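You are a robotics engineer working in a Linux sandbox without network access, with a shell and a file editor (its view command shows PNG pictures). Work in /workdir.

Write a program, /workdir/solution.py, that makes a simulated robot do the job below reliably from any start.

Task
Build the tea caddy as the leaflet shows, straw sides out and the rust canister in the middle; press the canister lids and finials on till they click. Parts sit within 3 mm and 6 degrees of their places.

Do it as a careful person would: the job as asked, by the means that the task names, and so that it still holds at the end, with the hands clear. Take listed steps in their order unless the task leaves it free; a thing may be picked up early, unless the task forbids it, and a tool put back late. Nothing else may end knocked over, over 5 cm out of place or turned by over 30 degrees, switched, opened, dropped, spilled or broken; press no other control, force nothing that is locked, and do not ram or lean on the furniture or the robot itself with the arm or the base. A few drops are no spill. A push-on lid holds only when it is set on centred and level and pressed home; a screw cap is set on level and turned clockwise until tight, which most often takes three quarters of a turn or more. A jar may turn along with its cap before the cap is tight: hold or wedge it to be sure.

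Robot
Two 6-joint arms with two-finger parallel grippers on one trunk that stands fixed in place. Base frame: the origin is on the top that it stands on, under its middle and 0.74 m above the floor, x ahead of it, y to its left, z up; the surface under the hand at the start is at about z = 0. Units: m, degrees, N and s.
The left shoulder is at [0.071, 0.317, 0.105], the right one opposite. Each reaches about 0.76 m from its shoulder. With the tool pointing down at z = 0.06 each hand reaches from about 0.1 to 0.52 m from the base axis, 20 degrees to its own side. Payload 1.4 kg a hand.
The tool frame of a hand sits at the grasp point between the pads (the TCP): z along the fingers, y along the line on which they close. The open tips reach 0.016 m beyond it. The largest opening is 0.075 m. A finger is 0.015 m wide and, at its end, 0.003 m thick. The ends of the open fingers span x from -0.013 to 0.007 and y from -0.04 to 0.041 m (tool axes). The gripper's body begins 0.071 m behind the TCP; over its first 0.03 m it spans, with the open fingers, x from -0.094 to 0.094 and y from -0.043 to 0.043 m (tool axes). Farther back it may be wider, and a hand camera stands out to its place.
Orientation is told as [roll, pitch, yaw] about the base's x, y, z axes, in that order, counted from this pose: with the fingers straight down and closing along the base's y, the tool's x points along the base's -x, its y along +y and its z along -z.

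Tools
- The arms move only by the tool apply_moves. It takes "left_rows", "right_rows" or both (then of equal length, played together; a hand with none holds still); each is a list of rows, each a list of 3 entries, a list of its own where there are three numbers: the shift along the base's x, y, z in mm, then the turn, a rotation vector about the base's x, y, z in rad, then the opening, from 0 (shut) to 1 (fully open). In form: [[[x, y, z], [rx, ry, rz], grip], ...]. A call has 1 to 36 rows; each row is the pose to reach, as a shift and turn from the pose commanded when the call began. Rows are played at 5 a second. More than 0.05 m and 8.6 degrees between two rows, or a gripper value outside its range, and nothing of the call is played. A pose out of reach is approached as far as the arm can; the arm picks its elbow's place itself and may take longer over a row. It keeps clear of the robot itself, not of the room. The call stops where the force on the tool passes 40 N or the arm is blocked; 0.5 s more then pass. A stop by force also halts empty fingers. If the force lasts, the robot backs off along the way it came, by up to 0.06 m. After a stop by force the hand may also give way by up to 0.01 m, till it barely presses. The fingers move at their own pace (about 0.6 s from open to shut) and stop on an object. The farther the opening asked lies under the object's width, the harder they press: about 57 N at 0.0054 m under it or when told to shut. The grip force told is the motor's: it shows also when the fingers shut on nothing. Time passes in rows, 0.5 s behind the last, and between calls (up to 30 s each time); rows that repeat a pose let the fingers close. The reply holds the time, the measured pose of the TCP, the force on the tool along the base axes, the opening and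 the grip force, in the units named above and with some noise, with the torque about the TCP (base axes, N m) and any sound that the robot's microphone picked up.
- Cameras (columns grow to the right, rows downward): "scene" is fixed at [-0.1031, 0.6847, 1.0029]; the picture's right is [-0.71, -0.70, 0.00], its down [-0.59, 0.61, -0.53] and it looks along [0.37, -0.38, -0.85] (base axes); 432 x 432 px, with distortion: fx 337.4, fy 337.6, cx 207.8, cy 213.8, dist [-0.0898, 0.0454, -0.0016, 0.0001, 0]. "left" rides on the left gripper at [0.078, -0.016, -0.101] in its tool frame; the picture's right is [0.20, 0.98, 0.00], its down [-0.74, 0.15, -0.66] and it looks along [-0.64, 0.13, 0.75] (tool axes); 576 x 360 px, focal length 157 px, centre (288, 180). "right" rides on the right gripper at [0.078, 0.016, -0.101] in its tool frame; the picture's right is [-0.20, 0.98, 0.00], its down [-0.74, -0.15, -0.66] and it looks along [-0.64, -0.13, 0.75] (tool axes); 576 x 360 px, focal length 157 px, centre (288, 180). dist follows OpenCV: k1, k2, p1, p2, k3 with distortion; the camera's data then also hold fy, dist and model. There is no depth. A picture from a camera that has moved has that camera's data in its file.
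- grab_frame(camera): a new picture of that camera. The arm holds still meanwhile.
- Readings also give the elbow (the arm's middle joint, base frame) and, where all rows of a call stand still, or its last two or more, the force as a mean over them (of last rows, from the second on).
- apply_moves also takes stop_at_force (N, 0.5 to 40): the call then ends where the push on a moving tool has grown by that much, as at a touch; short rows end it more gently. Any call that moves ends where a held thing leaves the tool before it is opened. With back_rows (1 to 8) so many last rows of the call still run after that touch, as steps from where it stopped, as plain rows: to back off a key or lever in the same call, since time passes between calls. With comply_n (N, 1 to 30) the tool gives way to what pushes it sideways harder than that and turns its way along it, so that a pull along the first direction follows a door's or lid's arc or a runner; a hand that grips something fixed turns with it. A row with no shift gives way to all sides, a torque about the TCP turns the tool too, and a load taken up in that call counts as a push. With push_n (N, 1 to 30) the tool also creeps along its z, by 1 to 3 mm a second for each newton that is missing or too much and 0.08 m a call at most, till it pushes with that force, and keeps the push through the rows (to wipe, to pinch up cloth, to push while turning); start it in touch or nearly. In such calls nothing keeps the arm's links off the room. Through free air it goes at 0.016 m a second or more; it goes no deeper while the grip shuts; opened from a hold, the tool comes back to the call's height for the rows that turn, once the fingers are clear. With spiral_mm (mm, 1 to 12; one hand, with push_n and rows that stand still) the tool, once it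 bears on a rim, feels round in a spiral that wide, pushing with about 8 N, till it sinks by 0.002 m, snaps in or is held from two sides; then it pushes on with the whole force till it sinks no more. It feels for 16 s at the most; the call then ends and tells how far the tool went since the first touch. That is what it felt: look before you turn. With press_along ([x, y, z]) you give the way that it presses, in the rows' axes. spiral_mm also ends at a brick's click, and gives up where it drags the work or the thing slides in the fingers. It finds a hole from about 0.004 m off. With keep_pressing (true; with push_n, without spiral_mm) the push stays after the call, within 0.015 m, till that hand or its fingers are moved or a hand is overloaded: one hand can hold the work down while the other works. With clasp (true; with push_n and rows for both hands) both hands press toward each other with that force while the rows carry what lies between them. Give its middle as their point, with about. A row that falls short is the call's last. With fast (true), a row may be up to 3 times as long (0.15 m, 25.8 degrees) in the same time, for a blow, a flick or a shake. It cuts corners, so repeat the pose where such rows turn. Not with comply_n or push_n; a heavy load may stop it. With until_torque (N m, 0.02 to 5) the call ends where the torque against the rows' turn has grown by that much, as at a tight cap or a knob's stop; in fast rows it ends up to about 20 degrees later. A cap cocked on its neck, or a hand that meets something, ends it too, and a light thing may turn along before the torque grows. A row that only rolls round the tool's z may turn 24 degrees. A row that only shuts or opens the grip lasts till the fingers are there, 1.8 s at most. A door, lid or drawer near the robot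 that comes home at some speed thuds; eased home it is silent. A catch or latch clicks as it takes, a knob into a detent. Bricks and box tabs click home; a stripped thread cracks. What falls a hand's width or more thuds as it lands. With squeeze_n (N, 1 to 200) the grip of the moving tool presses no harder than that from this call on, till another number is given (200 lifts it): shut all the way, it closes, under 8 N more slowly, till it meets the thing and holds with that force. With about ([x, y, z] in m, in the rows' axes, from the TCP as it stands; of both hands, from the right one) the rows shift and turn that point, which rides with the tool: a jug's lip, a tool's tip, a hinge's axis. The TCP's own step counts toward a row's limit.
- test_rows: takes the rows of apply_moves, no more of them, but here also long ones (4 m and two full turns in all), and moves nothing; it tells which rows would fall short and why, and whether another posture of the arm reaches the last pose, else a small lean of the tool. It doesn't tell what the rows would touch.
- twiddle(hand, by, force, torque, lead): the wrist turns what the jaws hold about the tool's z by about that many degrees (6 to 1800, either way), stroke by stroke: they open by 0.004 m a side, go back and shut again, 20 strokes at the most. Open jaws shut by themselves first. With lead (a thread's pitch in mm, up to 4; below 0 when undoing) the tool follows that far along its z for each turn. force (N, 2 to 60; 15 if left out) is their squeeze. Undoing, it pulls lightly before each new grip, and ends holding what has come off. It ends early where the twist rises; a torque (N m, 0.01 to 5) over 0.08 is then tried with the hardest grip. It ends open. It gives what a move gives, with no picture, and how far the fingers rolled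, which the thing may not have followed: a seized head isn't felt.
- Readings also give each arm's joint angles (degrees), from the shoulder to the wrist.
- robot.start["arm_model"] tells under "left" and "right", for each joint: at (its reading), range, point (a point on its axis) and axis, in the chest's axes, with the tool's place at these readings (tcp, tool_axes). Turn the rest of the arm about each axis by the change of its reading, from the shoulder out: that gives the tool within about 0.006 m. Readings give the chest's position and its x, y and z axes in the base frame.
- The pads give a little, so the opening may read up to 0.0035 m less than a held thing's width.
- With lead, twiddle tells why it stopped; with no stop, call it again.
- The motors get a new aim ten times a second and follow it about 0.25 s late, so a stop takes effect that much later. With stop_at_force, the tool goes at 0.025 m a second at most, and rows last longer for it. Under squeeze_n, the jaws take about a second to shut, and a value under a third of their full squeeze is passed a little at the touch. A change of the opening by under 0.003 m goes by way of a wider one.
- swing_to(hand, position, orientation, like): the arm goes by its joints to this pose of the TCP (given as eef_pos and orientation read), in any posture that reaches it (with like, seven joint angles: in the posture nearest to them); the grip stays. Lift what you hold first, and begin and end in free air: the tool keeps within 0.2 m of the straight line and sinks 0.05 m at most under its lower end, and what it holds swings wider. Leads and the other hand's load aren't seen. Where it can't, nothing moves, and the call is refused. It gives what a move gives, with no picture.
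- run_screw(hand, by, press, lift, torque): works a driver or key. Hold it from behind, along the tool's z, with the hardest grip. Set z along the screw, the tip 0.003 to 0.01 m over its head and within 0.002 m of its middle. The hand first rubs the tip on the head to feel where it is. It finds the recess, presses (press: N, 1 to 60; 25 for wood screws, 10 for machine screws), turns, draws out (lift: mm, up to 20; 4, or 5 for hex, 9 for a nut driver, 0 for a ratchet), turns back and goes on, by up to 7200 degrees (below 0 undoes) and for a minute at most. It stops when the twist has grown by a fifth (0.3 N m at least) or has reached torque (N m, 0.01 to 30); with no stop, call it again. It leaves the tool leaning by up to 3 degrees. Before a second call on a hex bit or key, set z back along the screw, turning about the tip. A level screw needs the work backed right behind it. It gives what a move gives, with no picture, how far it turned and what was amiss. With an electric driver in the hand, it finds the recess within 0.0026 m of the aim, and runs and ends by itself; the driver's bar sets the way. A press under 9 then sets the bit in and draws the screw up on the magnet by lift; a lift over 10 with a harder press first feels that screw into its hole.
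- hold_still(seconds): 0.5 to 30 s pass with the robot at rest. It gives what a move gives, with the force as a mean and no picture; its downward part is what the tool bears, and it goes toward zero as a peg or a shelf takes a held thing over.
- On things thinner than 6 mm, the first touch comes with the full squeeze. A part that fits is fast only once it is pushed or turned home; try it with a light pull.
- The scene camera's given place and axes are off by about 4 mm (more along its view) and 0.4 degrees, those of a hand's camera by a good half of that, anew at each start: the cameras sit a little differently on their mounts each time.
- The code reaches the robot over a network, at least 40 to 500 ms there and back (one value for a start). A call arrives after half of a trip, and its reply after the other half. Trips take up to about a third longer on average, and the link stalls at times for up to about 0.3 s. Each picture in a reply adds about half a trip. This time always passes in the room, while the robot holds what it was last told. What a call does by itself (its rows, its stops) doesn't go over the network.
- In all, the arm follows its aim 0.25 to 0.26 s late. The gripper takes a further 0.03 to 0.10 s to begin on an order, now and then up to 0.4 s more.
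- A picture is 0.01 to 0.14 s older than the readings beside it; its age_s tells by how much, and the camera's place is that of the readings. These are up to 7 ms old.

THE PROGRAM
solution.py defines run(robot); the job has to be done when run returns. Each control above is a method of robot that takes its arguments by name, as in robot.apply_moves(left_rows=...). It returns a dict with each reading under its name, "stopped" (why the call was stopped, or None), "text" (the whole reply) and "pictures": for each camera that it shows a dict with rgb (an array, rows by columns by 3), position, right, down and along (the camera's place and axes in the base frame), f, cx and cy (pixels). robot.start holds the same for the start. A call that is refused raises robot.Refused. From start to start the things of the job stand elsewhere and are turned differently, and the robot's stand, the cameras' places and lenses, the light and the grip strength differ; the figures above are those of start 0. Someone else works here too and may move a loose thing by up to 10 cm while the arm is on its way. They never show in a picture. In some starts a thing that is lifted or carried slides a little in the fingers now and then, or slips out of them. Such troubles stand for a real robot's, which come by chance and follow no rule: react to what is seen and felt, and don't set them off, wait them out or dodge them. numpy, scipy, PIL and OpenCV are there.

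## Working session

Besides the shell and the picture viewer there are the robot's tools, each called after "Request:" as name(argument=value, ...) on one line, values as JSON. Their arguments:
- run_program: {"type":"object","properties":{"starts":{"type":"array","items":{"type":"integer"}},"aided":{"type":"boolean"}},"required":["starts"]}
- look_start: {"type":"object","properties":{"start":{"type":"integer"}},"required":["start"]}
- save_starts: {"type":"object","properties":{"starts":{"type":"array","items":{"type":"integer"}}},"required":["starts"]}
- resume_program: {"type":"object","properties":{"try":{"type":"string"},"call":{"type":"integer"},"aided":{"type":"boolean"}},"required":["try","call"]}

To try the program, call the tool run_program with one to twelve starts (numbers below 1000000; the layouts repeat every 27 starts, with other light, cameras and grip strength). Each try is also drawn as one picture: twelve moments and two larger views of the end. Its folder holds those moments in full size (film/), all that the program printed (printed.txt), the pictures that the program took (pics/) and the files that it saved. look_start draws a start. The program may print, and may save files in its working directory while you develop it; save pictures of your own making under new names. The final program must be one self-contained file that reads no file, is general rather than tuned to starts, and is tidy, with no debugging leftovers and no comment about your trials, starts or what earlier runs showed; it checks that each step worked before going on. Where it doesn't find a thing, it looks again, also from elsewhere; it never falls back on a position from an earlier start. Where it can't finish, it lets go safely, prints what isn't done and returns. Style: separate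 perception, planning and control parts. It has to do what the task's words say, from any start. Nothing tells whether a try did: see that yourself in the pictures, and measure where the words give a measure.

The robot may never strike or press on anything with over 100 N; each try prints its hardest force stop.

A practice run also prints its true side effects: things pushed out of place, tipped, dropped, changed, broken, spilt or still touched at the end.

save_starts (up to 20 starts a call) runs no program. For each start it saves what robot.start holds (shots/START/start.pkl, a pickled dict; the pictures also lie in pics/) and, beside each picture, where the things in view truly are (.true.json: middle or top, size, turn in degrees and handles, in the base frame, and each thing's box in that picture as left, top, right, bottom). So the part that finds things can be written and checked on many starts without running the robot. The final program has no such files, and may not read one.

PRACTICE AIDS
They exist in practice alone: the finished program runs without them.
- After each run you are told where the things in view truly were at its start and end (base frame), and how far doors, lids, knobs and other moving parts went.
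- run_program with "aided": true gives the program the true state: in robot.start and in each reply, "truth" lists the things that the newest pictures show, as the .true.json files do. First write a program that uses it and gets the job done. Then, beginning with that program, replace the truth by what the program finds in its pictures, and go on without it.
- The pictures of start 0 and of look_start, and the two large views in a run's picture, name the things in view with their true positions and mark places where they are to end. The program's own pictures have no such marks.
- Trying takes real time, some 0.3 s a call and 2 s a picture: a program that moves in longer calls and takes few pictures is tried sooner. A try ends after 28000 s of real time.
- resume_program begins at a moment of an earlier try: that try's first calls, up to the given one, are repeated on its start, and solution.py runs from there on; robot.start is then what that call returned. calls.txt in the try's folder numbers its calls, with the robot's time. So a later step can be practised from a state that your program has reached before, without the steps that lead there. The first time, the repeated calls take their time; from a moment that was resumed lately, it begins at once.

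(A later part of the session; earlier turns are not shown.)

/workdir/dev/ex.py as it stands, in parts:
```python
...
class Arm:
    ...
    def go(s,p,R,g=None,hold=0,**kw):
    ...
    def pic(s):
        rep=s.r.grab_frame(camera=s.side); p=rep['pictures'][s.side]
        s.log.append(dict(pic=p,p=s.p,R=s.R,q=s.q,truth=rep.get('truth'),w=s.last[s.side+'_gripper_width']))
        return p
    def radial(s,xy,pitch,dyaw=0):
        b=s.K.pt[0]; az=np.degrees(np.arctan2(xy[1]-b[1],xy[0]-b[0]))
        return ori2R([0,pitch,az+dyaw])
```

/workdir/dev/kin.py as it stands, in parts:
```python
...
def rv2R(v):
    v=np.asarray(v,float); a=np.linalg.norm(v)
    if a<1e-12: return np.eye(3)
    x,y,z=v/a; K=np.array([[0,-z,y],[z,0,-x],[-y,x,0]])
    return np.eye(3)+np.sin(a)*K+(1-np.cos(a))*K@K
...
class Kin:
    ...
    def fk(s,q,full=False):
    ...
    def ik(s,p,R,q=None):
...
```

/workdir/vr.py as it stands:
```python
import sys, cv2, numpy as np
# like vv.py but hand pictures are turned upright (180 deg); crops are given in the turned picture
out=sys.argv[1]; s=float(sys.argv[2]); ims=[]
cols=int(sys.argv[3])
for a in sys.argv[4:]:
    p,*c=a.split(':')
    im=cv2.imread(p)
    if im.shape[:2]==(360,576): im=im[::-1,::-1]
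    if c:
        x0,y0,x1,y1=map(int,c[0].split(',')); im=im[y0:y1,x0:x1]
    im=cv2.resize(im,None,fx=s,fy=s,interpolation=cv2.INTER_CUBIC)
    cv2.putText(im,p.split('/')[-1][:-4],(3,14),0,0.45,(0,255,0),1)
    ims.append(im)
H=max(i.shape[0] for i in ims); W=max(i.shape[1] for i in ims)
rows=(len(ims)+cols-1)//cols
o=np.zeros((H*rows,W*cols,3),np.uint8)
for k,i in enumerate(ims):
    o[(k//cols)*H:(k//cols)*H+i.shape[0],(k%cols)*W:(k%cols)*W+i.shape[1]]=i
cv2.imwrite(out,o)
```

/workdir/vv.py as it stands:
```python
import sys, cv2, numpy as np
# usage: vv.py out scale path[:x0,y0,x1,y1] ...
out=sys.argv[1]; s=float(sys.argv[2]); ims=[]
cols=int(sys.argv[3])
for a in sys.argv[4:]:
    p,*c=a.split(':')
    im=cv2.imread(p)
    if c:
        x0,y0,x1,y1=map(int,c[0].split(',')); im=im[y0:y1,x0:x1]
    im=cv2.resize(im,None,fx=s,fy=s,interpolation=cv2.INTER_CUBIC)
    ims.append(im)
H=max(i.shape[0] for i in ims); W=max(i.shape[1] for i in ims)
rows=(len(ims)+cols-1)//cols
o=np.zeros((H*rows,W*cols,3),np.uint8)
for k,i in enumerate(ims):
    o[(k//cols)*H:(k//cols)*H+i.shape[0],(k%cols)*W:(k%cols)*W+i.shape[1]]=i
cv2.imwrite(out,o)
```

View /workdir/v/a.png

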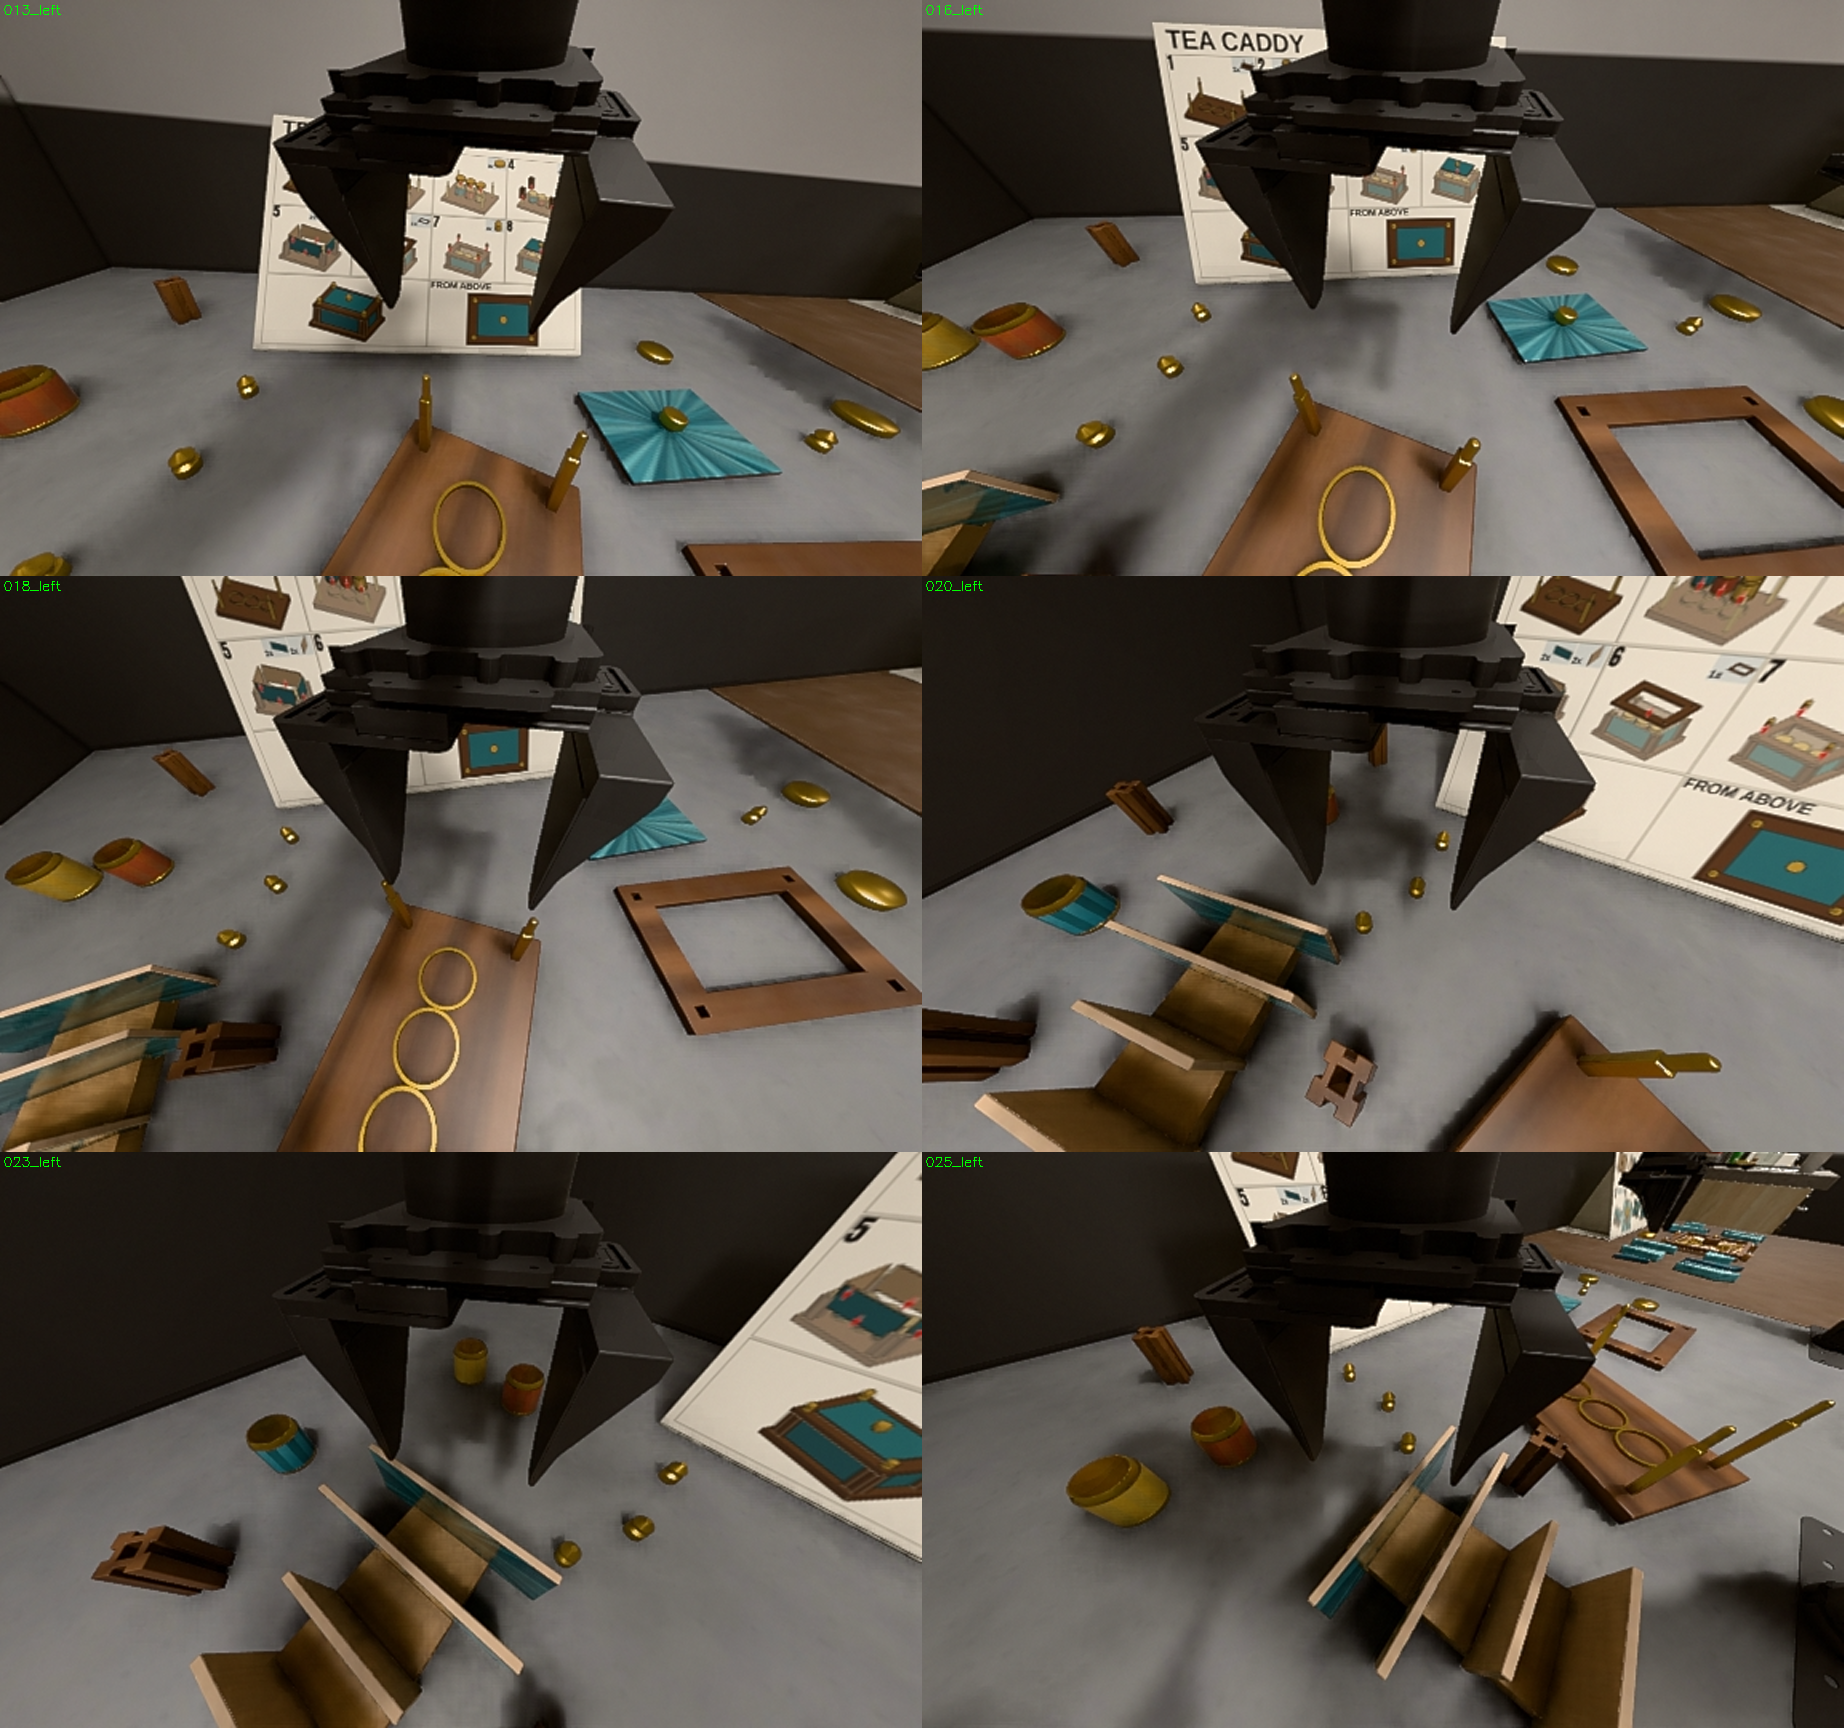

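View /workdir/v/b.png

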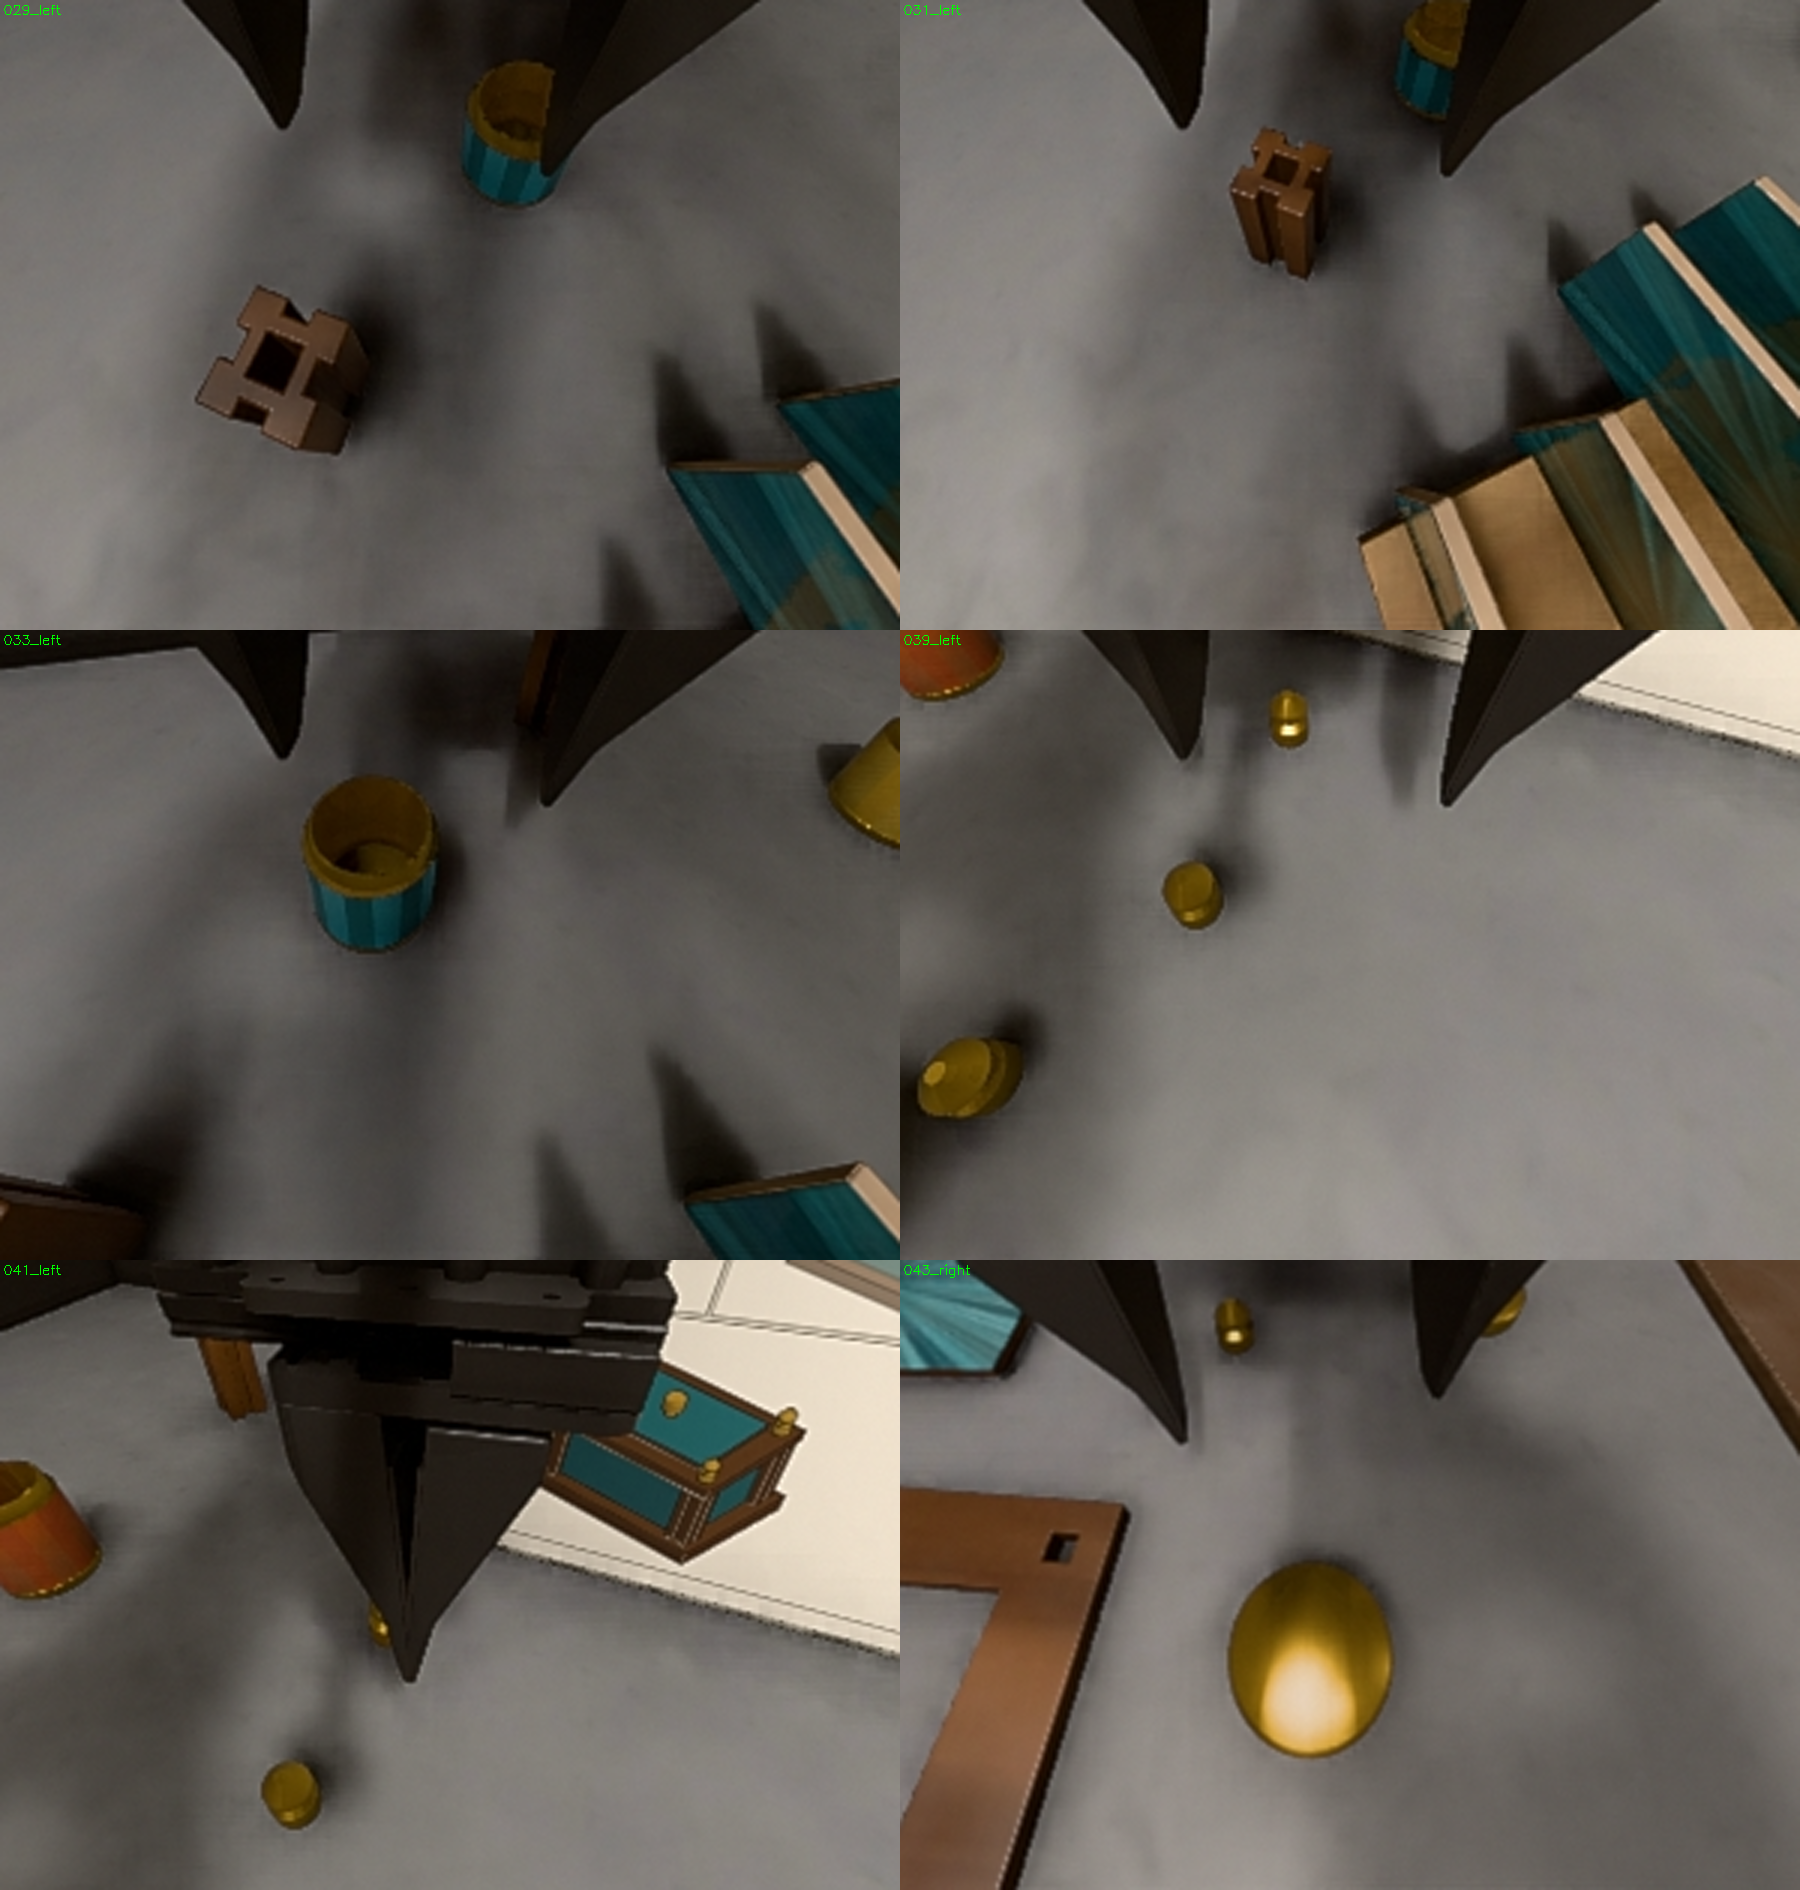

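```bash
cd /workdir; cat >> dev/ex.py <<'E'
    def goq(s,q,**kw):
        p,R=s.K.fk(q); q0,_=s.K.ik(s.cp,s.cR,s.q); return s.go(p,R,**kw)
CAMT={'left':(np.array([0.078,-0.016,-0.101]),np.array([[0.20,0.98,0.0],[-0.74,0.15,-0.66],[-0.64,0.13,0.75]]).T),
      'right':(np.array([0.078,0.016,-0.101]),np.array([[-0.20,0.98,0.0],[-0.74,-0.15,-0.66],[-0.64,-0.13,0.75]]).T)}
def sees(A,q,pts):
    p,R=A.K.fk(q); t,Rc=CAMT[A.side]; X=(pts-(p+R@t))@(R@Rc)
    u=288+157*X[:,0]/X[:,2]; v=180+157*X[:,1]/X[:,2]
    ok=(X[:,2]>0.03)&(u>15)&(u<561)&(v>10)&(v<350)&~((v>145)&(abs(u-288)<30+(v-145)*1.0+20))
    return ok,X[:,2]
E
cat > solution.py <<'E'
import sys,time; sys.path.insert(0,'/workdir/dev')
from ex import *
def run(robot):
    t0=time.time()
    L=Arm(robot,'left')
    rng=np.random.default_rng(1)
    def plinth(tr):
        t=[x for x in tr if x['name']=='caddy plinth'][0]; a=np.radians(t['yaw'])
        Rz=rv2R([0,0,a]); c=np.array(t['centre'][:2]+[0])
        return np.array([c+Rz@[i*0.1,j*0.07,0.012] for i in(-1,0,1) for j in(-1,1)]+[c+Rz@[i*0.08,j*0.05,0.096] for i in(-1,1) for j in(-1,1)])
    pts=plinth(robot.start['truth'])
    p=L.p.copy(); p[2]=0.2; L.go(p,L.radial(p,-25))
    for k in range(36):
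        for _ in range(20000):
            q=np.radians([rng.uniform(-50,70),rng.uniform(-20,60),rng.uniform(20,110),rng.uniform(20,84),rng.uniform(45,135),rng.uniform(-112,112)])
            p,R=L.K.fk(q)
            if not(0.14<p[2]<0.3 and p[0]<0.5 and p[1]>-0.05) or R[2,2]>-0.6 or np.hypot(p[0]-.06,p[1]-.3)<0.17: continue
            if (p+R@CAMT['left'][0])[2]<0.17: continue
            ok,d=sees(L,q,pts)
            if ok.sum()>=9 and d.mean()<0.22:
                q0=L.K.ik(L.cp,L.cR,L.q)[0]
                if min(L.K.fk(q0+(q-q0)*t)[0][2] for t in np.linspace(0,1,10))>0.135 and L.K.ik(p,R)[1]>1: break
        L.go(p,R,hold=1); L.pic()
        try: pts=plinth(L.log[-1]['truth'])
        except Exception: pass
    pickle.dump(dict(L=L.log),open('log.pkl','wb'))
    print('real',time.time()-t0)
E
```

```text
(no output)
```

Request:
run_program(starts=[1,3,13], aided=true)

```text
start 1: the program ran to its end; ended at 158 s after 73 calls; force stops 0; side effects: none; picture: runs/005_start1/film.png
truly, at the start (base frame, m): caddy plinth middle [0.249, 0.217, 0.048], turned 23.0 degrees; teal tea canister middle [0.118, 0.566, 0.021], turned 32.0 degrees; rust tea canister middle [0.214, 0.401, 0.021], turned 39.0 degrees; golden tea canister middle [0.203, 0.635, 0.021], turned 27.0 degrees; grooved post middle [0.317, 0.396, 0.03], turned -74.0 degrees; grooved post middle [0.317, 0.621, 0.03], turned -135.0 degrees; grooved post middle [0.534, 0.512, 0.03], turned 21.0 degrees; grooved post middle [0.482, 0.499, 0.03], turned 92.0 degrees; short straw panel middle [0.254, 0.499, 0.035], turned -89.0 degrees; short straw panel middle [0.294, 0.5, 0.035], turned -89.0 degrees; long straw panel middle [0.334, 0.501, 0.035], turned -89.0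 degrees; long straw panel middle [0.374, 0.502, 0.035], turned -89.0 degrees; caddy collar middle [0.25, -0.048, 0.005], turned -67.0 degrees; sunburst lid middle [0.431, -0.073, 0.016], turned 91.0 degrees; canister lid middle [0.279, -0.223, 0.006], turned 139.0 degrees; canister lid middle [0.405, -0.199, 0.006], turned 34.0 degrees
truly, at the end (base frame, m): caddy plinth middle [0.249, 0.217, 0.048], turned 23.0 degrees; rust tea canister middle [0.214, 0.401, 0.021], turned 39.0 degrees; golden tea canister middle [0.203, 0.635, 0.021], turned 27.0 degrees; grooved post middle [0.317, 0.396, 0.03], turned -74.0 degrees; grooved post middle [0.317, 0.621, 0.03], turned -135.0 degrees; short straw panel middle [0.254, 0.499, 0.035], turned -89.0 degrees; short straw panel middle [0.294, 0.5, 0.035], turned -89.0 degrees; long straw panel middle [0.334, 0.501, 0.035], turned -89.0 degrees; long straw panel middle [0.374, 0.502, 0.035], turned -89.0 degrees; caddy collar middle [0.25, -0.048, 0.005], turned -67.0 degrees; sunburst lid middle [0.431, -0.073, 0.016], turned 91.0 degrees; canister lid middle [0.279, -0.223, 0.006], turned 139.0 degrees; canister lid middle [0.405, -0.199, 0.006], turned 34.0 degrees; canister lid middle [0.613, -0.175, 0.006], turned 76.0 degrees; brass finial middle [0.537, 0.13, 0.012], turned 32.0 degrees; brass finial middle [0.415, 0.259, 0.012], turned -121.0 degrees
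 -0.2] F [0.8, -0.3, -0.2] 63.4
cmd [0.2993 0.2042 0.1745] [ 18.9   5.2 -82.3] err [-0.2 -1.9  1.9] [-0.5 -0.1  0. ] F [-0.8, -0.4, 0.5] 66.9
cmd [0.3708 0.1984 0.2192] [  26.3    1.7 -117.7] err [-0.8 -0.2 -3.9] [0.5 0.5 0.2] F [-0.4, -0.2, -1.0] 69.7
cmd [0.2752 0.2043 0.2079] [ 40.5  11.  -77.8] err [ 0.5 -1.   0.8] [-0.2  0.2 -0.2] F [-0.3, 2.4, -1.0] 72.8
cmd [0.4511 0.1924 0.1514] [  15.1    6.  -122. ] err [-2.2  0.9  1. ] [0.1 0.3 0.5] F [-1.6, 0.7, -1.3] 75.1
cmd [0.3146 0.1877 0.2384] [ 33.3  15.1 -94.6] err [ 0.3 -1.5 -1. ] [-0.3  0.1 -0.5] F [-0.3, -0.3, 0.4] 77.0
cmd [0.3003 0.1076 0.2463] [  31.5   26.5 -141.1] err [ 0.2  0.5 -0. ] [-0.  -0.   0.5] F [-0.7, 1.7, -2.1] 80.0
cmd [0.3014 0.3223 0.1732] [ -9.6  15.7 101.6] err [1.  0.  0.6] [ 0.1 -0.2 -0.4] F [0.7, 0.9, -0.6] 88.2
cmd [ 0.3232 -0.0228  0.4789] [  72.8  -48.5 -111.5] err [-0.2  1.3 -0.6] [-0.2  0.5 -0.1] F [0.0, 0.8, -1.8] 100.1
cmd [0.3494 0.2553 0.2017] [  28.9   -6.7 -104.3] err [ 2.2 -2.5  2.6] [-0.1 -0.4  0.1] F [0.6, 0.0, 1.4] 103.6
cmd [0.3585 0.1805 0.2099] [ 21.7  15.1 -94.7] err [ 1.1 -2.2  0.6] [-0.2  0.4 -0.3] F [1.6, -0.4, 0.4] 106.8
cmd [0.3497 0.1928 0.285 ] [  39.5   -4.4 -133.2] err [-0.8 -0.5  0.2] [0.3 0.  0.2] F [-0.2, 0.5, 1.5] 110.7
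cmd [0.3965 0.1673 0.2159] [  20.8   22.9 -112.5] err [ 1.1 -0.   0.8] [-0.4 -0.2 -0.1] F [-0.5, 1.0, -1.6] 113.2
cmd [0.2466 0.1842 0.1953] [ 30.2   5.  -81.3] err [ 2.  -0.4 -0.7] [-0.2  0.3 -0.1] F [0.8, 0.7, -0.6] 115.9
cmd [0.1838 0.1349 0.1697] [ -7.1 -15.8 -40. ] err [-0.8  0.3  0.9] [ 0.5  0.  -0.3] F [-0.5, -2.1, 1.2] 118.5
cmd [0.3344 0.3852 0.1465] [ -2.6 -40.6 -53.8] err [1.2 0.6 0.5] [ 0.3 -0.   0. ] F [-0.3, -1.9, 0.1] 123.1
cmd [0.1794 0.1402 0.1951] [-16.9 -15.1 -43.6] err [-0.9 -0.9  0.2] [-0.3 -0.1 -0.3] F [2.9, 0.1, 4.1] 129.5
cmd [0.4055 0.2521 0.2076] [  32.2   -5.2 -116. ] err [-1.6 -1.2  1.5] [-0.  -0.1 -0.1] F [-0.8, -0.4, 1.4] 133.0
cmd [0.3534 0.1292 0.2694] [  34.6   15.1 -131.9] err [-0.  -1.5 -1. ] [-0.1 -0.  -0.4] F [-0.8, 1.0, -1.9] 136.6
cmd [0.3721 0.1839 0.2239] [  25.5   17.8 -111.9] err [-1.4 -1.1  1. ] [-0.3  0.1 -0.5] F [0.1, -0.5, 0.8] 139.8
cmd [0.3509 0.3907 0.1831] [-21.5  31.  103.4] err [ 0.5 -0.3  0.9] [ 0.8 -0.2 -0.3] F [0.4, -0.5, -0.4] 148.4
cmd [0.4132 0.4093 0.1642] [ -8.7  19.2 124. ] err [-1.5 -0.9  2. ] [-0.1  0.  -0.2] F [-5.0, -2.6, -2.7] 150.6
cmd [0.3295 0.2335 0.1876] [ 24.1  -0.1 -93. ] err [-0.3 -0.6  0.7] [-0.2  0.2  0.2] F [1.0, -0.4, 1.8] 157.4
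real 200.61895108222961

start 3: the program ran to its end; ended at 130 s after 73 calls; force stops 0; side effects: none; picture: runs/005_start3/film.png
truly, at the start (base frame, m): caddy plinth middle [0.34, 0.23, 0.048], turned -90.0 degrees; teal tea canister middle [0.361, 0.682, 0.021], turned -61.0 degrees; rust tea canister middle [0.512, 0.736, 0.021], turned 90.0 degrees; golden tea canister middle [0.064, 0.619, 0.021], turned 0.0 degrees; grooved post middle [0.606, 0.597, 0.03], turned 116.0 degrees; grooved post middle [0.443, 0.515, 0.03], turned -119.0 degrees; grooved post middle [0.499, 0.324, 0.03], turned -73.0 degrees; grooved post middle [0.343, 0.374, 0.03], turned 72.0 degrees; short straw panel middle [0.249, 0.503, 0.035], turned -87.0 degrees; short straw panel middle [0.289, 0.505, 0.035], turned -87.0 degrees; long straw panel middle [0.329, 0.507, 0.035], turned -87.0 degrees; long straw panel middle [0.369, 0.509, 0.035], turned -87.0 degrees; caddy collar middle [0.241, -0.042, 0.005], turned -83.0 degrees; sunburst lid middle [0.556, -0.012, 0.016], turned 11.0 degrees; canister lid middle [0.455, -0.144, 0.006], turned -60.0 degrees; canister lid middle [0.295, -0.294, 0.006], turned 21.0 degrees
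truly, at the end (base frame, m): caddy plinth middle [0.276, 0.21, 0.048], turned -92.0 degrees; teal tea canister middle [0.361, 0.682, 0.021], turned -61.0 degrees; rust tea canister middle [0.512, 0.736, 0.021], turned 90.0 degrees; grooved post middle [0.606, 0.597, 0.03], turned 116.0 degrees; grooved post middle [0.443, 0.515, 0.03], turned -119.0 degrees; grooved post middle [0.499, 0.324, 0.03], turned -73.0 degrees; grooved post middle [0.343, 0.374, 0.03], turned 72.0 degrees; short straw panel middle [0.249, 0.503, 0.035], turned -87.0 degrees; short straw panel middle [0.289, 0.505, 0.035], turned -87.0 degrees; long straw panel middle [0.329, 0.507, 0.035], turned -87.0 degrees; long straw panel middle [0.369, 0.509, 0.035], turned -87.0 degrees; caddy collar middle [0.241, -0.042, 0.005], turned -83.0 degrees; sunburst lid middle [0.556, -0.012, 0.016], turned 11.0 degrees; canister lid middle [0.455, -0.144, 0.006], turned -60.0 degrees; canister lid middle [0.295, -0.294, 0.006], turned 21.0 degrees; canister lid middle [0.524, -0.304, 0.006], turned 22.0 degrees
0.4 -24.   -2.3] err [0.5 2.9 1.2] [-0.2  0.   0.1] F [-0.7, 2.0, -2.0] 60.0
cmd [0.3456 0.3484 0.1813] [  9.6  -6.1 -19.7] err [ 0.8  0.9 -3.2] [0.3 0.2 0.1] F [0.5, -1.1, -0.4] 62.7
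cmd [0.2558 0.0846 0.2256] [-20.1 -41.4  26.9] err [ 1.5 -0.3 -1. ] [-0.2  0.5  0. ] F [0.7, -0.6, 0.2] 68.5
cmd [0.3672 0.3259 0.2016] [ 21.  -14.7 -66.2] err [-1.5  1.1 -0.4] [0.2 0.2 0.2] F [-1.6, 0.0, -1.1] 72.7
cmd [0.3673 0.3461 0.1475] [ 17.6 -13.6 -70.1] err [-1.7  1.   1.4] [ 0.1 -0.3  0.1] F [1.2, -0.9, 1.4] 74.3
cmd [0.3604 0.3974 0.1994] [ 23.9 -39.9 -68.7] err [-0.9  0.1 -3.4] [-0.1  0.5  0.3] F [-0.4, -1.9, -3.8] 77.2
cmd [0.3042 0.1128 0.1964] [-17.6 -14.5  15.1] err [-1.3  1.4  1.4] [ 0.1  0.  -0.1] F [-1.1, 1.1, -1.2] 81.2
cmd [0.3575 0.3386 0.1542] [ 15.   14.7 -45. ] err [ 0.2 -1.5 -0.9] [-0.2 -0.1  0.2] F [-5.4, 0.2, -2.7] 84.3
cmd [0.2943 0.0699 0.2273] [-11.8 -40.3  31.2] err [-0.2  0.5  0.3] [0.1 0.6 0.1] F [-0.2, -0.6, 1.5] 88.1
cmd [0.2586 0.0173 0.1731] [  6.  -43.8   4.5] err [-0.9  0.2  2.2] [-0.6 -0.   0.3] F [0.3, 0.2, 0.1] 90.3
cmd [0.2891 0.1285 0.2251] [-29.1 -13.5  12.4] err [-0.2 -1.6  0. ] [ 0.5  0.1 -0. ] F [0.5, -0.2, 0.9] 94.3
cmd [0.2269 0.122  0.1553] [ 11.5 -22.7 -19.8] err [ 0.9 -0.8  1.5] [-0.3 -0.1  0. ] F [0.2, -0.4, -0.1] 97.0
cmd [0.2941 0.2933 0.2123] [ 21.2 -12.2 -44.9] err [-0.8  0.9 -1.6] [-0.   0.2  0.1] F [0.2, -0.6, -0.3] 100.5
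cmd [0.2496 0.2258 0.1747] [ 12.3 -18.2 -18.3] err [ 0.4 -0.2  0.9] [-0.1  0.1  0. ] F [0.8, -1.0, 0.5] 103.0
cmd [0.3005 0.3188 0.208 ] [ 12.1 -16.7 -37.9] err [-1.4 -0.7 -1.6] [0.2 0.1 0.5] F [0.4, -0.3, -1.1] 105.0
cmd [0.3105 0.3233 0.2114] [ 23.2 -13.6 -52.1] err [-0.6 -0.1  0.4] [-0.2  0.1  0.2] F [0.8, 0.9, 1.3] 107.0
cmd [0.293  0.3358 0.176 ] [ 17.9  -6.4 -39.5] err [ 0.7 -0.3  2.2] [ 0.  -0.7 -0.3] F [1.1, 0.1, 0.6] 109.6
cmd [0.3273 0.0637 0.1703] [ -6.6 -12.   18.3] err [-1.2  0.4 -0.9] [ 0.1  0.  -0.2] F [-2.7, 1.1, -1.0] 113.8
cmd [0.2889 0.2412 0.1876] [ 17.6  -8.7 -36.9] err [ 1.6 -2.2 -0.5] [-0.4  0.1  0. ] F [0.6, 1.0, -2.0] 118.0
cmd [0.3226 0.3243 0.1846] [  1.8 -33.3 -56.3] err [ 0.7  1.  -1.9] [0.3 0.1 0.2] F [2.7, 0.3, 1.6] 120.5
cmd [0.2879 0.2303 0.1838] [ 16.7  -6.8 -30.5] err [ 0.6  0.7 -1.9] [0.  0.  0.2] F [1.3, 0.7, -0.8] 123.7
cmd [0.3451 0.3169 0.1952] [ 27.5   1.6 -62.7] err [-0.3 -0.3 -0.7] [-0.1  0.1  0.3] F [1.0, -1.2, 0.5] 126.3
cmd [0.2608 0.08   0.1587] [  4.7 -44.4  15.2] err [-1.4  1.1 -0.7] [-0.4  0.2  0.2] F [-0.8, 1.3, -0.8] 130.0
real 163.27081036567688

start 13: the program ran to its end; ended at 148 s after 73 calls; force stops 0; side effects: none; picture: runs/005_start13/film.png
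truly, at the start (base frame, m): caddy plinth middle [0.325, 0.234, 0.048], turned -91.0 degrees; teal tea canister middle [0.491, 0.655, 0.021], turned -85.0 degrees; rust tea canister middle [0.479, 0.549, 0.021], turned -176.0 degrees; golden tea canister middle [0.42, 0.597, 0.021], turned -86.0 degrees; grooved post middle [0.315, 0.614, 0.03], turned 121.0 degrees; grooved post middle [0.271, 0.531, 0.03], turned -131.0 degrees; grooved post middle [0.306, 0.712, 0.03], turned -172.0 degrees; grooved post middle [0.185, 0.415, 0.03], turned 175.0 degrees; short straw panel middle [0.287, 0.451, 0.035], turned -90.0 degrees; short straw panel middle [0.327, 0.451, 0.035], turned -90.0 degrees; long straw panel middle [0.367, 0.45, 0.035], turned -90.0 degrees; long straw panel middle [0.407, 0.45, 0.035], turned -90.0 degrees; caddy collar middle [0.278, -0.012, 0.005], turned -78.0 degrees; sunburst lid middle [0.466, 0.001, 0.016], turned -162.0 degrees; canister lid middle [0.47, -0.226, 0.006], turned -111.0 degrees; canister lid middle [0.322, -0.17, 0.006], turned -86.0 degrees
truly, at the end (base frame, m): caddy plinth middle [0.325, 0.234, 0.048], turned -91.0 degrees; teal tea canister middle [0.491, 0.655, 0.021], turned -85.0 degrees; rust tea canister middle [0.479, 0.549, 0.021], turned -176.0 degrees; golden tea canister middle [0.42, 0.597, 0.021], turned -86.0 degrees; grooved post middle [0.315, 0.614, 0.03], turned 121.0 degrees; grooved post middle [0.271, 0.531, 0.03], turned -131.0 degrees; grooved post middle [0.306, 0.712, 0.03], turned -172.0 degrees; grooved post middle [0.185, 0.415, 0.03], turned 175.0 degrees; short straw panel middle [0.287, 0.451, 0.035], turned -90.0 degrees; short straw panel middle [0.327, 0.451, 0.035], turned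 -90.0 degrees; long straw panel middle [0.367, 0.45, 0.035], turned -90.0 degrees; long straw panel middle [0.407, 0.45, 0.035], turned -90.0 degrees; caddy collar middle [0.278, -0.012, 0.005], turned -78.0 degrees; sunburst lid middle [0.466, 0.001, 0.016], turned -162.0 degrees; canister lid middle [0.47, -0.226, 0.006], turned -111.0 degrees; canister lid middle [0.322, -0.17, 0.006], turned -86.0 degrees
  -68.5] err [-0.3  0.7 -0.6] [-0.1  0.4  0.7] F [1.1, 0.8, 0.7] 58.8
cmd [0.2883 0.0943 0.1825] [ -7.6 -38.6   5.7] err [ 3.1 -0.1 -0.1] [-0.2 -0.  -0.1] F [0.6, -1.3, 1.0] 62.3
cmd [0.3875 0.3881 0.1787] [ 20.8 -21.6 -53.5] err [-1.6  0.4 -0.1] [-0.  -0.2  0.2] F [-0.8, -1.4, -1.5] 68.5
cmd [0.2521 0.147  0.2331] [-18.  -24.6 -26.6] err [ 2.  -0.8 -0.1] [ 0.1 -0.2 -0.1] F [0.9, 0.2, -0.4] 71.7
cmd [0.3685 0.0963 0.2005] [-21.8 -29.5  41.5] err [-1.4  1.9  1.4] [-0.3 -0.2  0. ] F [0.3, 0.5, 0.4] 76.1
cmd [0.414  0.1321 0.1994] [-12.3 -13.9  44.1] err [-0.7 -0.4  1.6] [-0.2 -0.3  0.2] F [-2.6, -0.4, -1.7] 78.3
cmd [0.3313 0.2284 0.1563] [-28.3 -14.2 -10. ] err [ 0.  -0.2  0.4] [0.3 0.2 0.2] F [3.4, -1.1, 1.9] 83.9
cmd [0.4053 0.3949 0.1535] [  1.4 -34.8 -51. ] err [ 0.3 -1.1 -1.5] [ 0.4  0.3 -0.1] F [-1.6, -1.9, -1.2] 87.8
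cmd [0.3381 0.1681 0.1869] [-11.6 -17.2  19.1] err [0.8 1.3 0.1] [ 0.   0.1 -0.3] F [1.6, -0.1, 1.3] 92.5
cmd [0.3608 0.1469 0.2343] [-32.1  -7.2  19.4] err [ 0.9 -1.2 -0.2] [ 0.2 -0.2  0.3] F [-2.2, 0.5, -2.2] 94.7
cmd [0.3759 0.1025 0.2066] [-19.9 -30.2  39.6] err [ 0.8  0.6 -1.3] [ 0.   0.5 -0.2] F [1.7, -1.1, 1.4] 97.5
cmd [0.3538 0.101  0.2083] [-30.6 -24.1  41.4] err [-0.3 -1.3  0.1] [ 0.5  0.2 -0.1] F [-0.1, 0.4, 2.2] 103.8
cmd [0.3146 0.1803 0.2373] [-23.8 -22.2   9. ] err [ 1.5 -0.4 -1.1] [0.3 0.1 0.2] F [1.0, -1.1, -0.6] 108.4
cmd [0.3068 0.2165 0.18  ] [-16.  -20.9  -8.4] err [-0.6  0.7  0.7] [ 0.  -0.1  0.3] F [1.1, -0.3, 1.6] 114.8
cmd [0.4329 0.3314 0.2198] [ 22.9 -15.2 -77. ] err [-0.9 -1.4 -0.2] [-0.3 -0.2 -0.2] F [-1.4, -0.1, -1.0] 118.5
cmd [0.3851 0.3331 0.1609] [ 12.9 -23.6 -57.9] err [-0.1  0.5 -0.6] [ 0.3  0.1 -0.2] F [1.2, 0.1, 1.7] 120.7
cmd [0.3033 0.2639 0.1809] [-32.1 -28.5 -20.3] err [-0.6  0.9 -0.6] [ 0.5 -0.1 -0.3] F [2.6, 1.2, 1.8] 123.5
cmd [0.3843 0.36   0.1882] [ 25.7 -29.3 -71.8] err [-0.1 -0.6 -0.6] [-0.2  0.3  0.2] F [0.7, 0.1, 1.1] 126.5
cmd [0.4206 0.3063 0.2578] [ 37.    7.6 -69.3] err [ 0.5  0.1 -0.6] [-0.3 -0.3 -0.2] F [-0.5, 1.5, -0.5] 129.3
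cmd [0.3593 0.1054 0.1952] [-13.1 -24.5  24.6] err [1.6 2.  1.5] [ 0.1 -0.3 -0. ] F [1.5, 0.2, 1.8] 134.2
cmd [0.3714 0.3701 0.2159] [ 31.7 -29.2 -62.9] err [ 0.6 -0.5 -0.4] [-0.   0.2  0.1] F [-0.5, -1.9, -0.5] 138.6
cmd [0.4127 0.0861 0.2226] [  22.7   38.1 -121.9] err [-1.   4.3 -0.4] [-0.4  0.2  0.4] F [0.5, 1.0, 1.9] 142.8
cmd [0.3902 0.4063 0.2097] [ 29.4 -37.7 -74.8] err [ 0.8 -0.2 -2.3] [ 0.2  0.4 -0.1] F [2.9, 2.2, 2.8] 147.4
real 175.3025417327881
```

```bash
cd /workdir; ls runs; tail -qn1 runs/*/printed.txt | cut -c1-100 | tail -3
```

```text
003_start0
004_start0
005_start1
005_start13
005_start3
real 200.61895108222961
real 175.3025417327881
real 163.27081036567688
```

```bash
cd /workdir; P=runs/005_start13/pics; python3 vr.py v/a.png 0.8 4 $(ls $P/*left.png | sed -n 2,13p)
```

```text
(no output)
```

View /workdir/v/a.png

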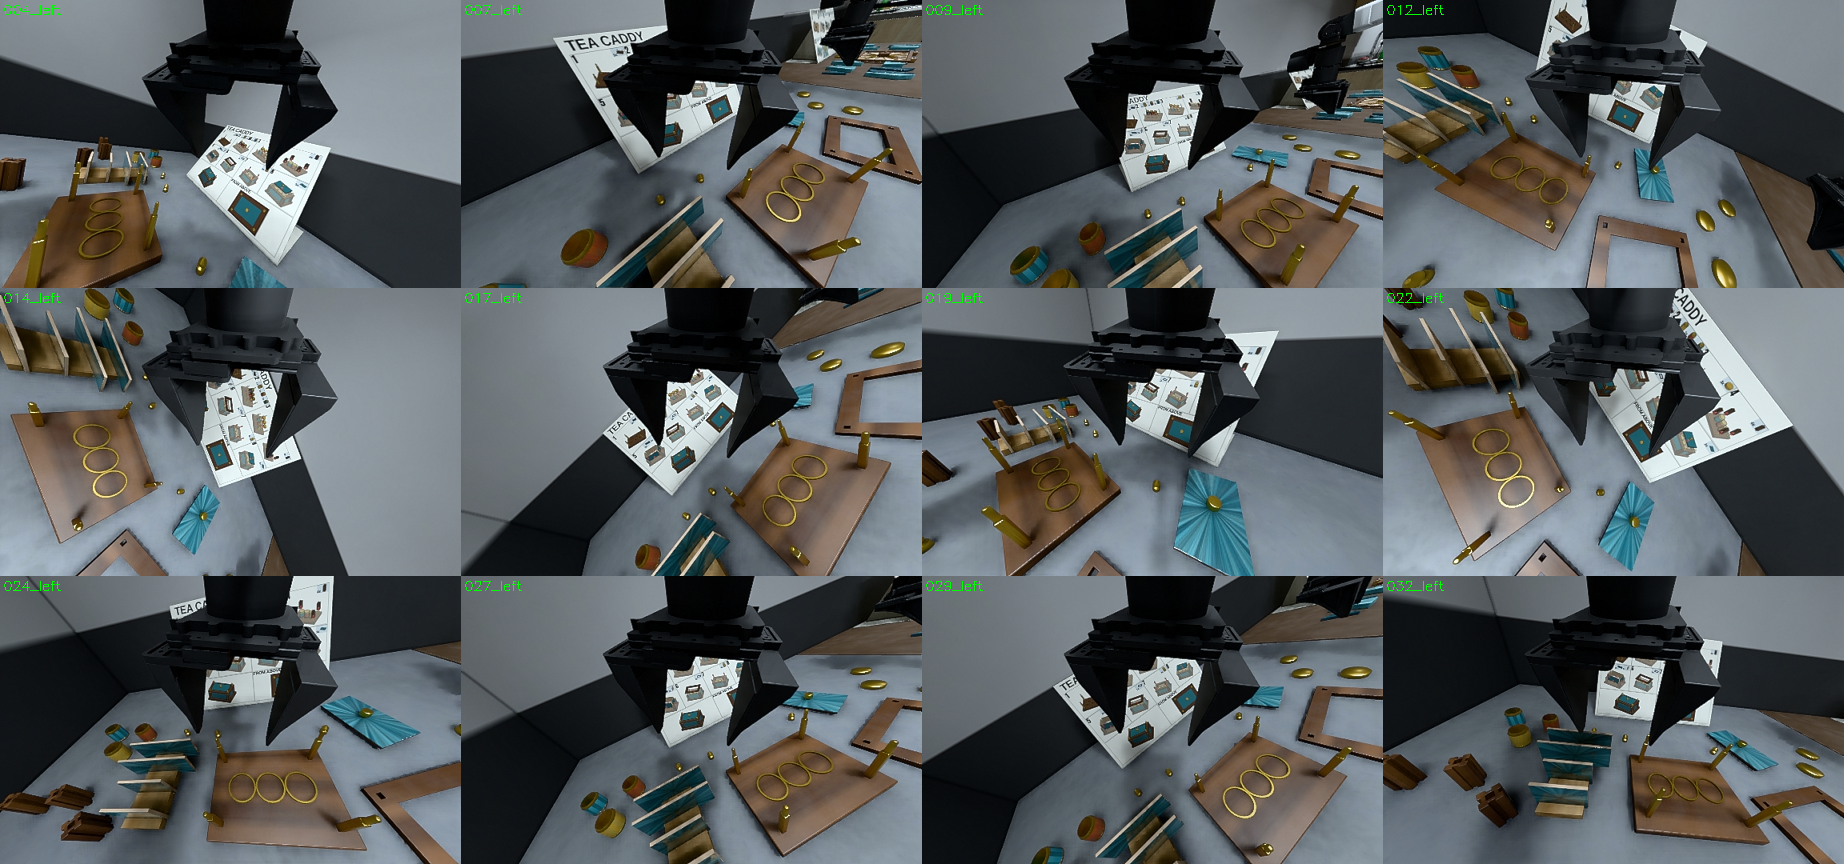

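```bash
cd /workdir; P=runs/005_start13/pics; python3 - <<'E'
import cv2,numpy as np
im=cv2.imread('runs/005_start13/pics/032_left.png')[::-1,::-1][215:345,295:475]
a=cv2.resize(im,None,fx=5,fy=5,interpolation=cv2.INTER_NEAREST)
f=im.astype(float); c=np.clip((f[...,2]-f[...,0])*2+60,0,255).astype(np.uint8)
b=cv2.resize(cv2.cvtColor(c,cv2.COLOR_GRAY2BGR),None,fx=5,fy=5,interpolation=cv2.INTER_NEAREST)
cv2.imwrite('v/a.png',np.hstack([a,b]))
print(im[20:34,60][:,::-1])
E
```

```text
[[104  75  48]
 [108  78  50]
 [111  80  52]
 [116  85  56]
 [117  86  57]
 [116  85  56]
 [117  85  58]
 [117  85  58]
 [115  84  57]
 [114  83  55]
 [114  84  56]
 [114  84  56]
 [112  82  55]
 [113  83  57]]
```

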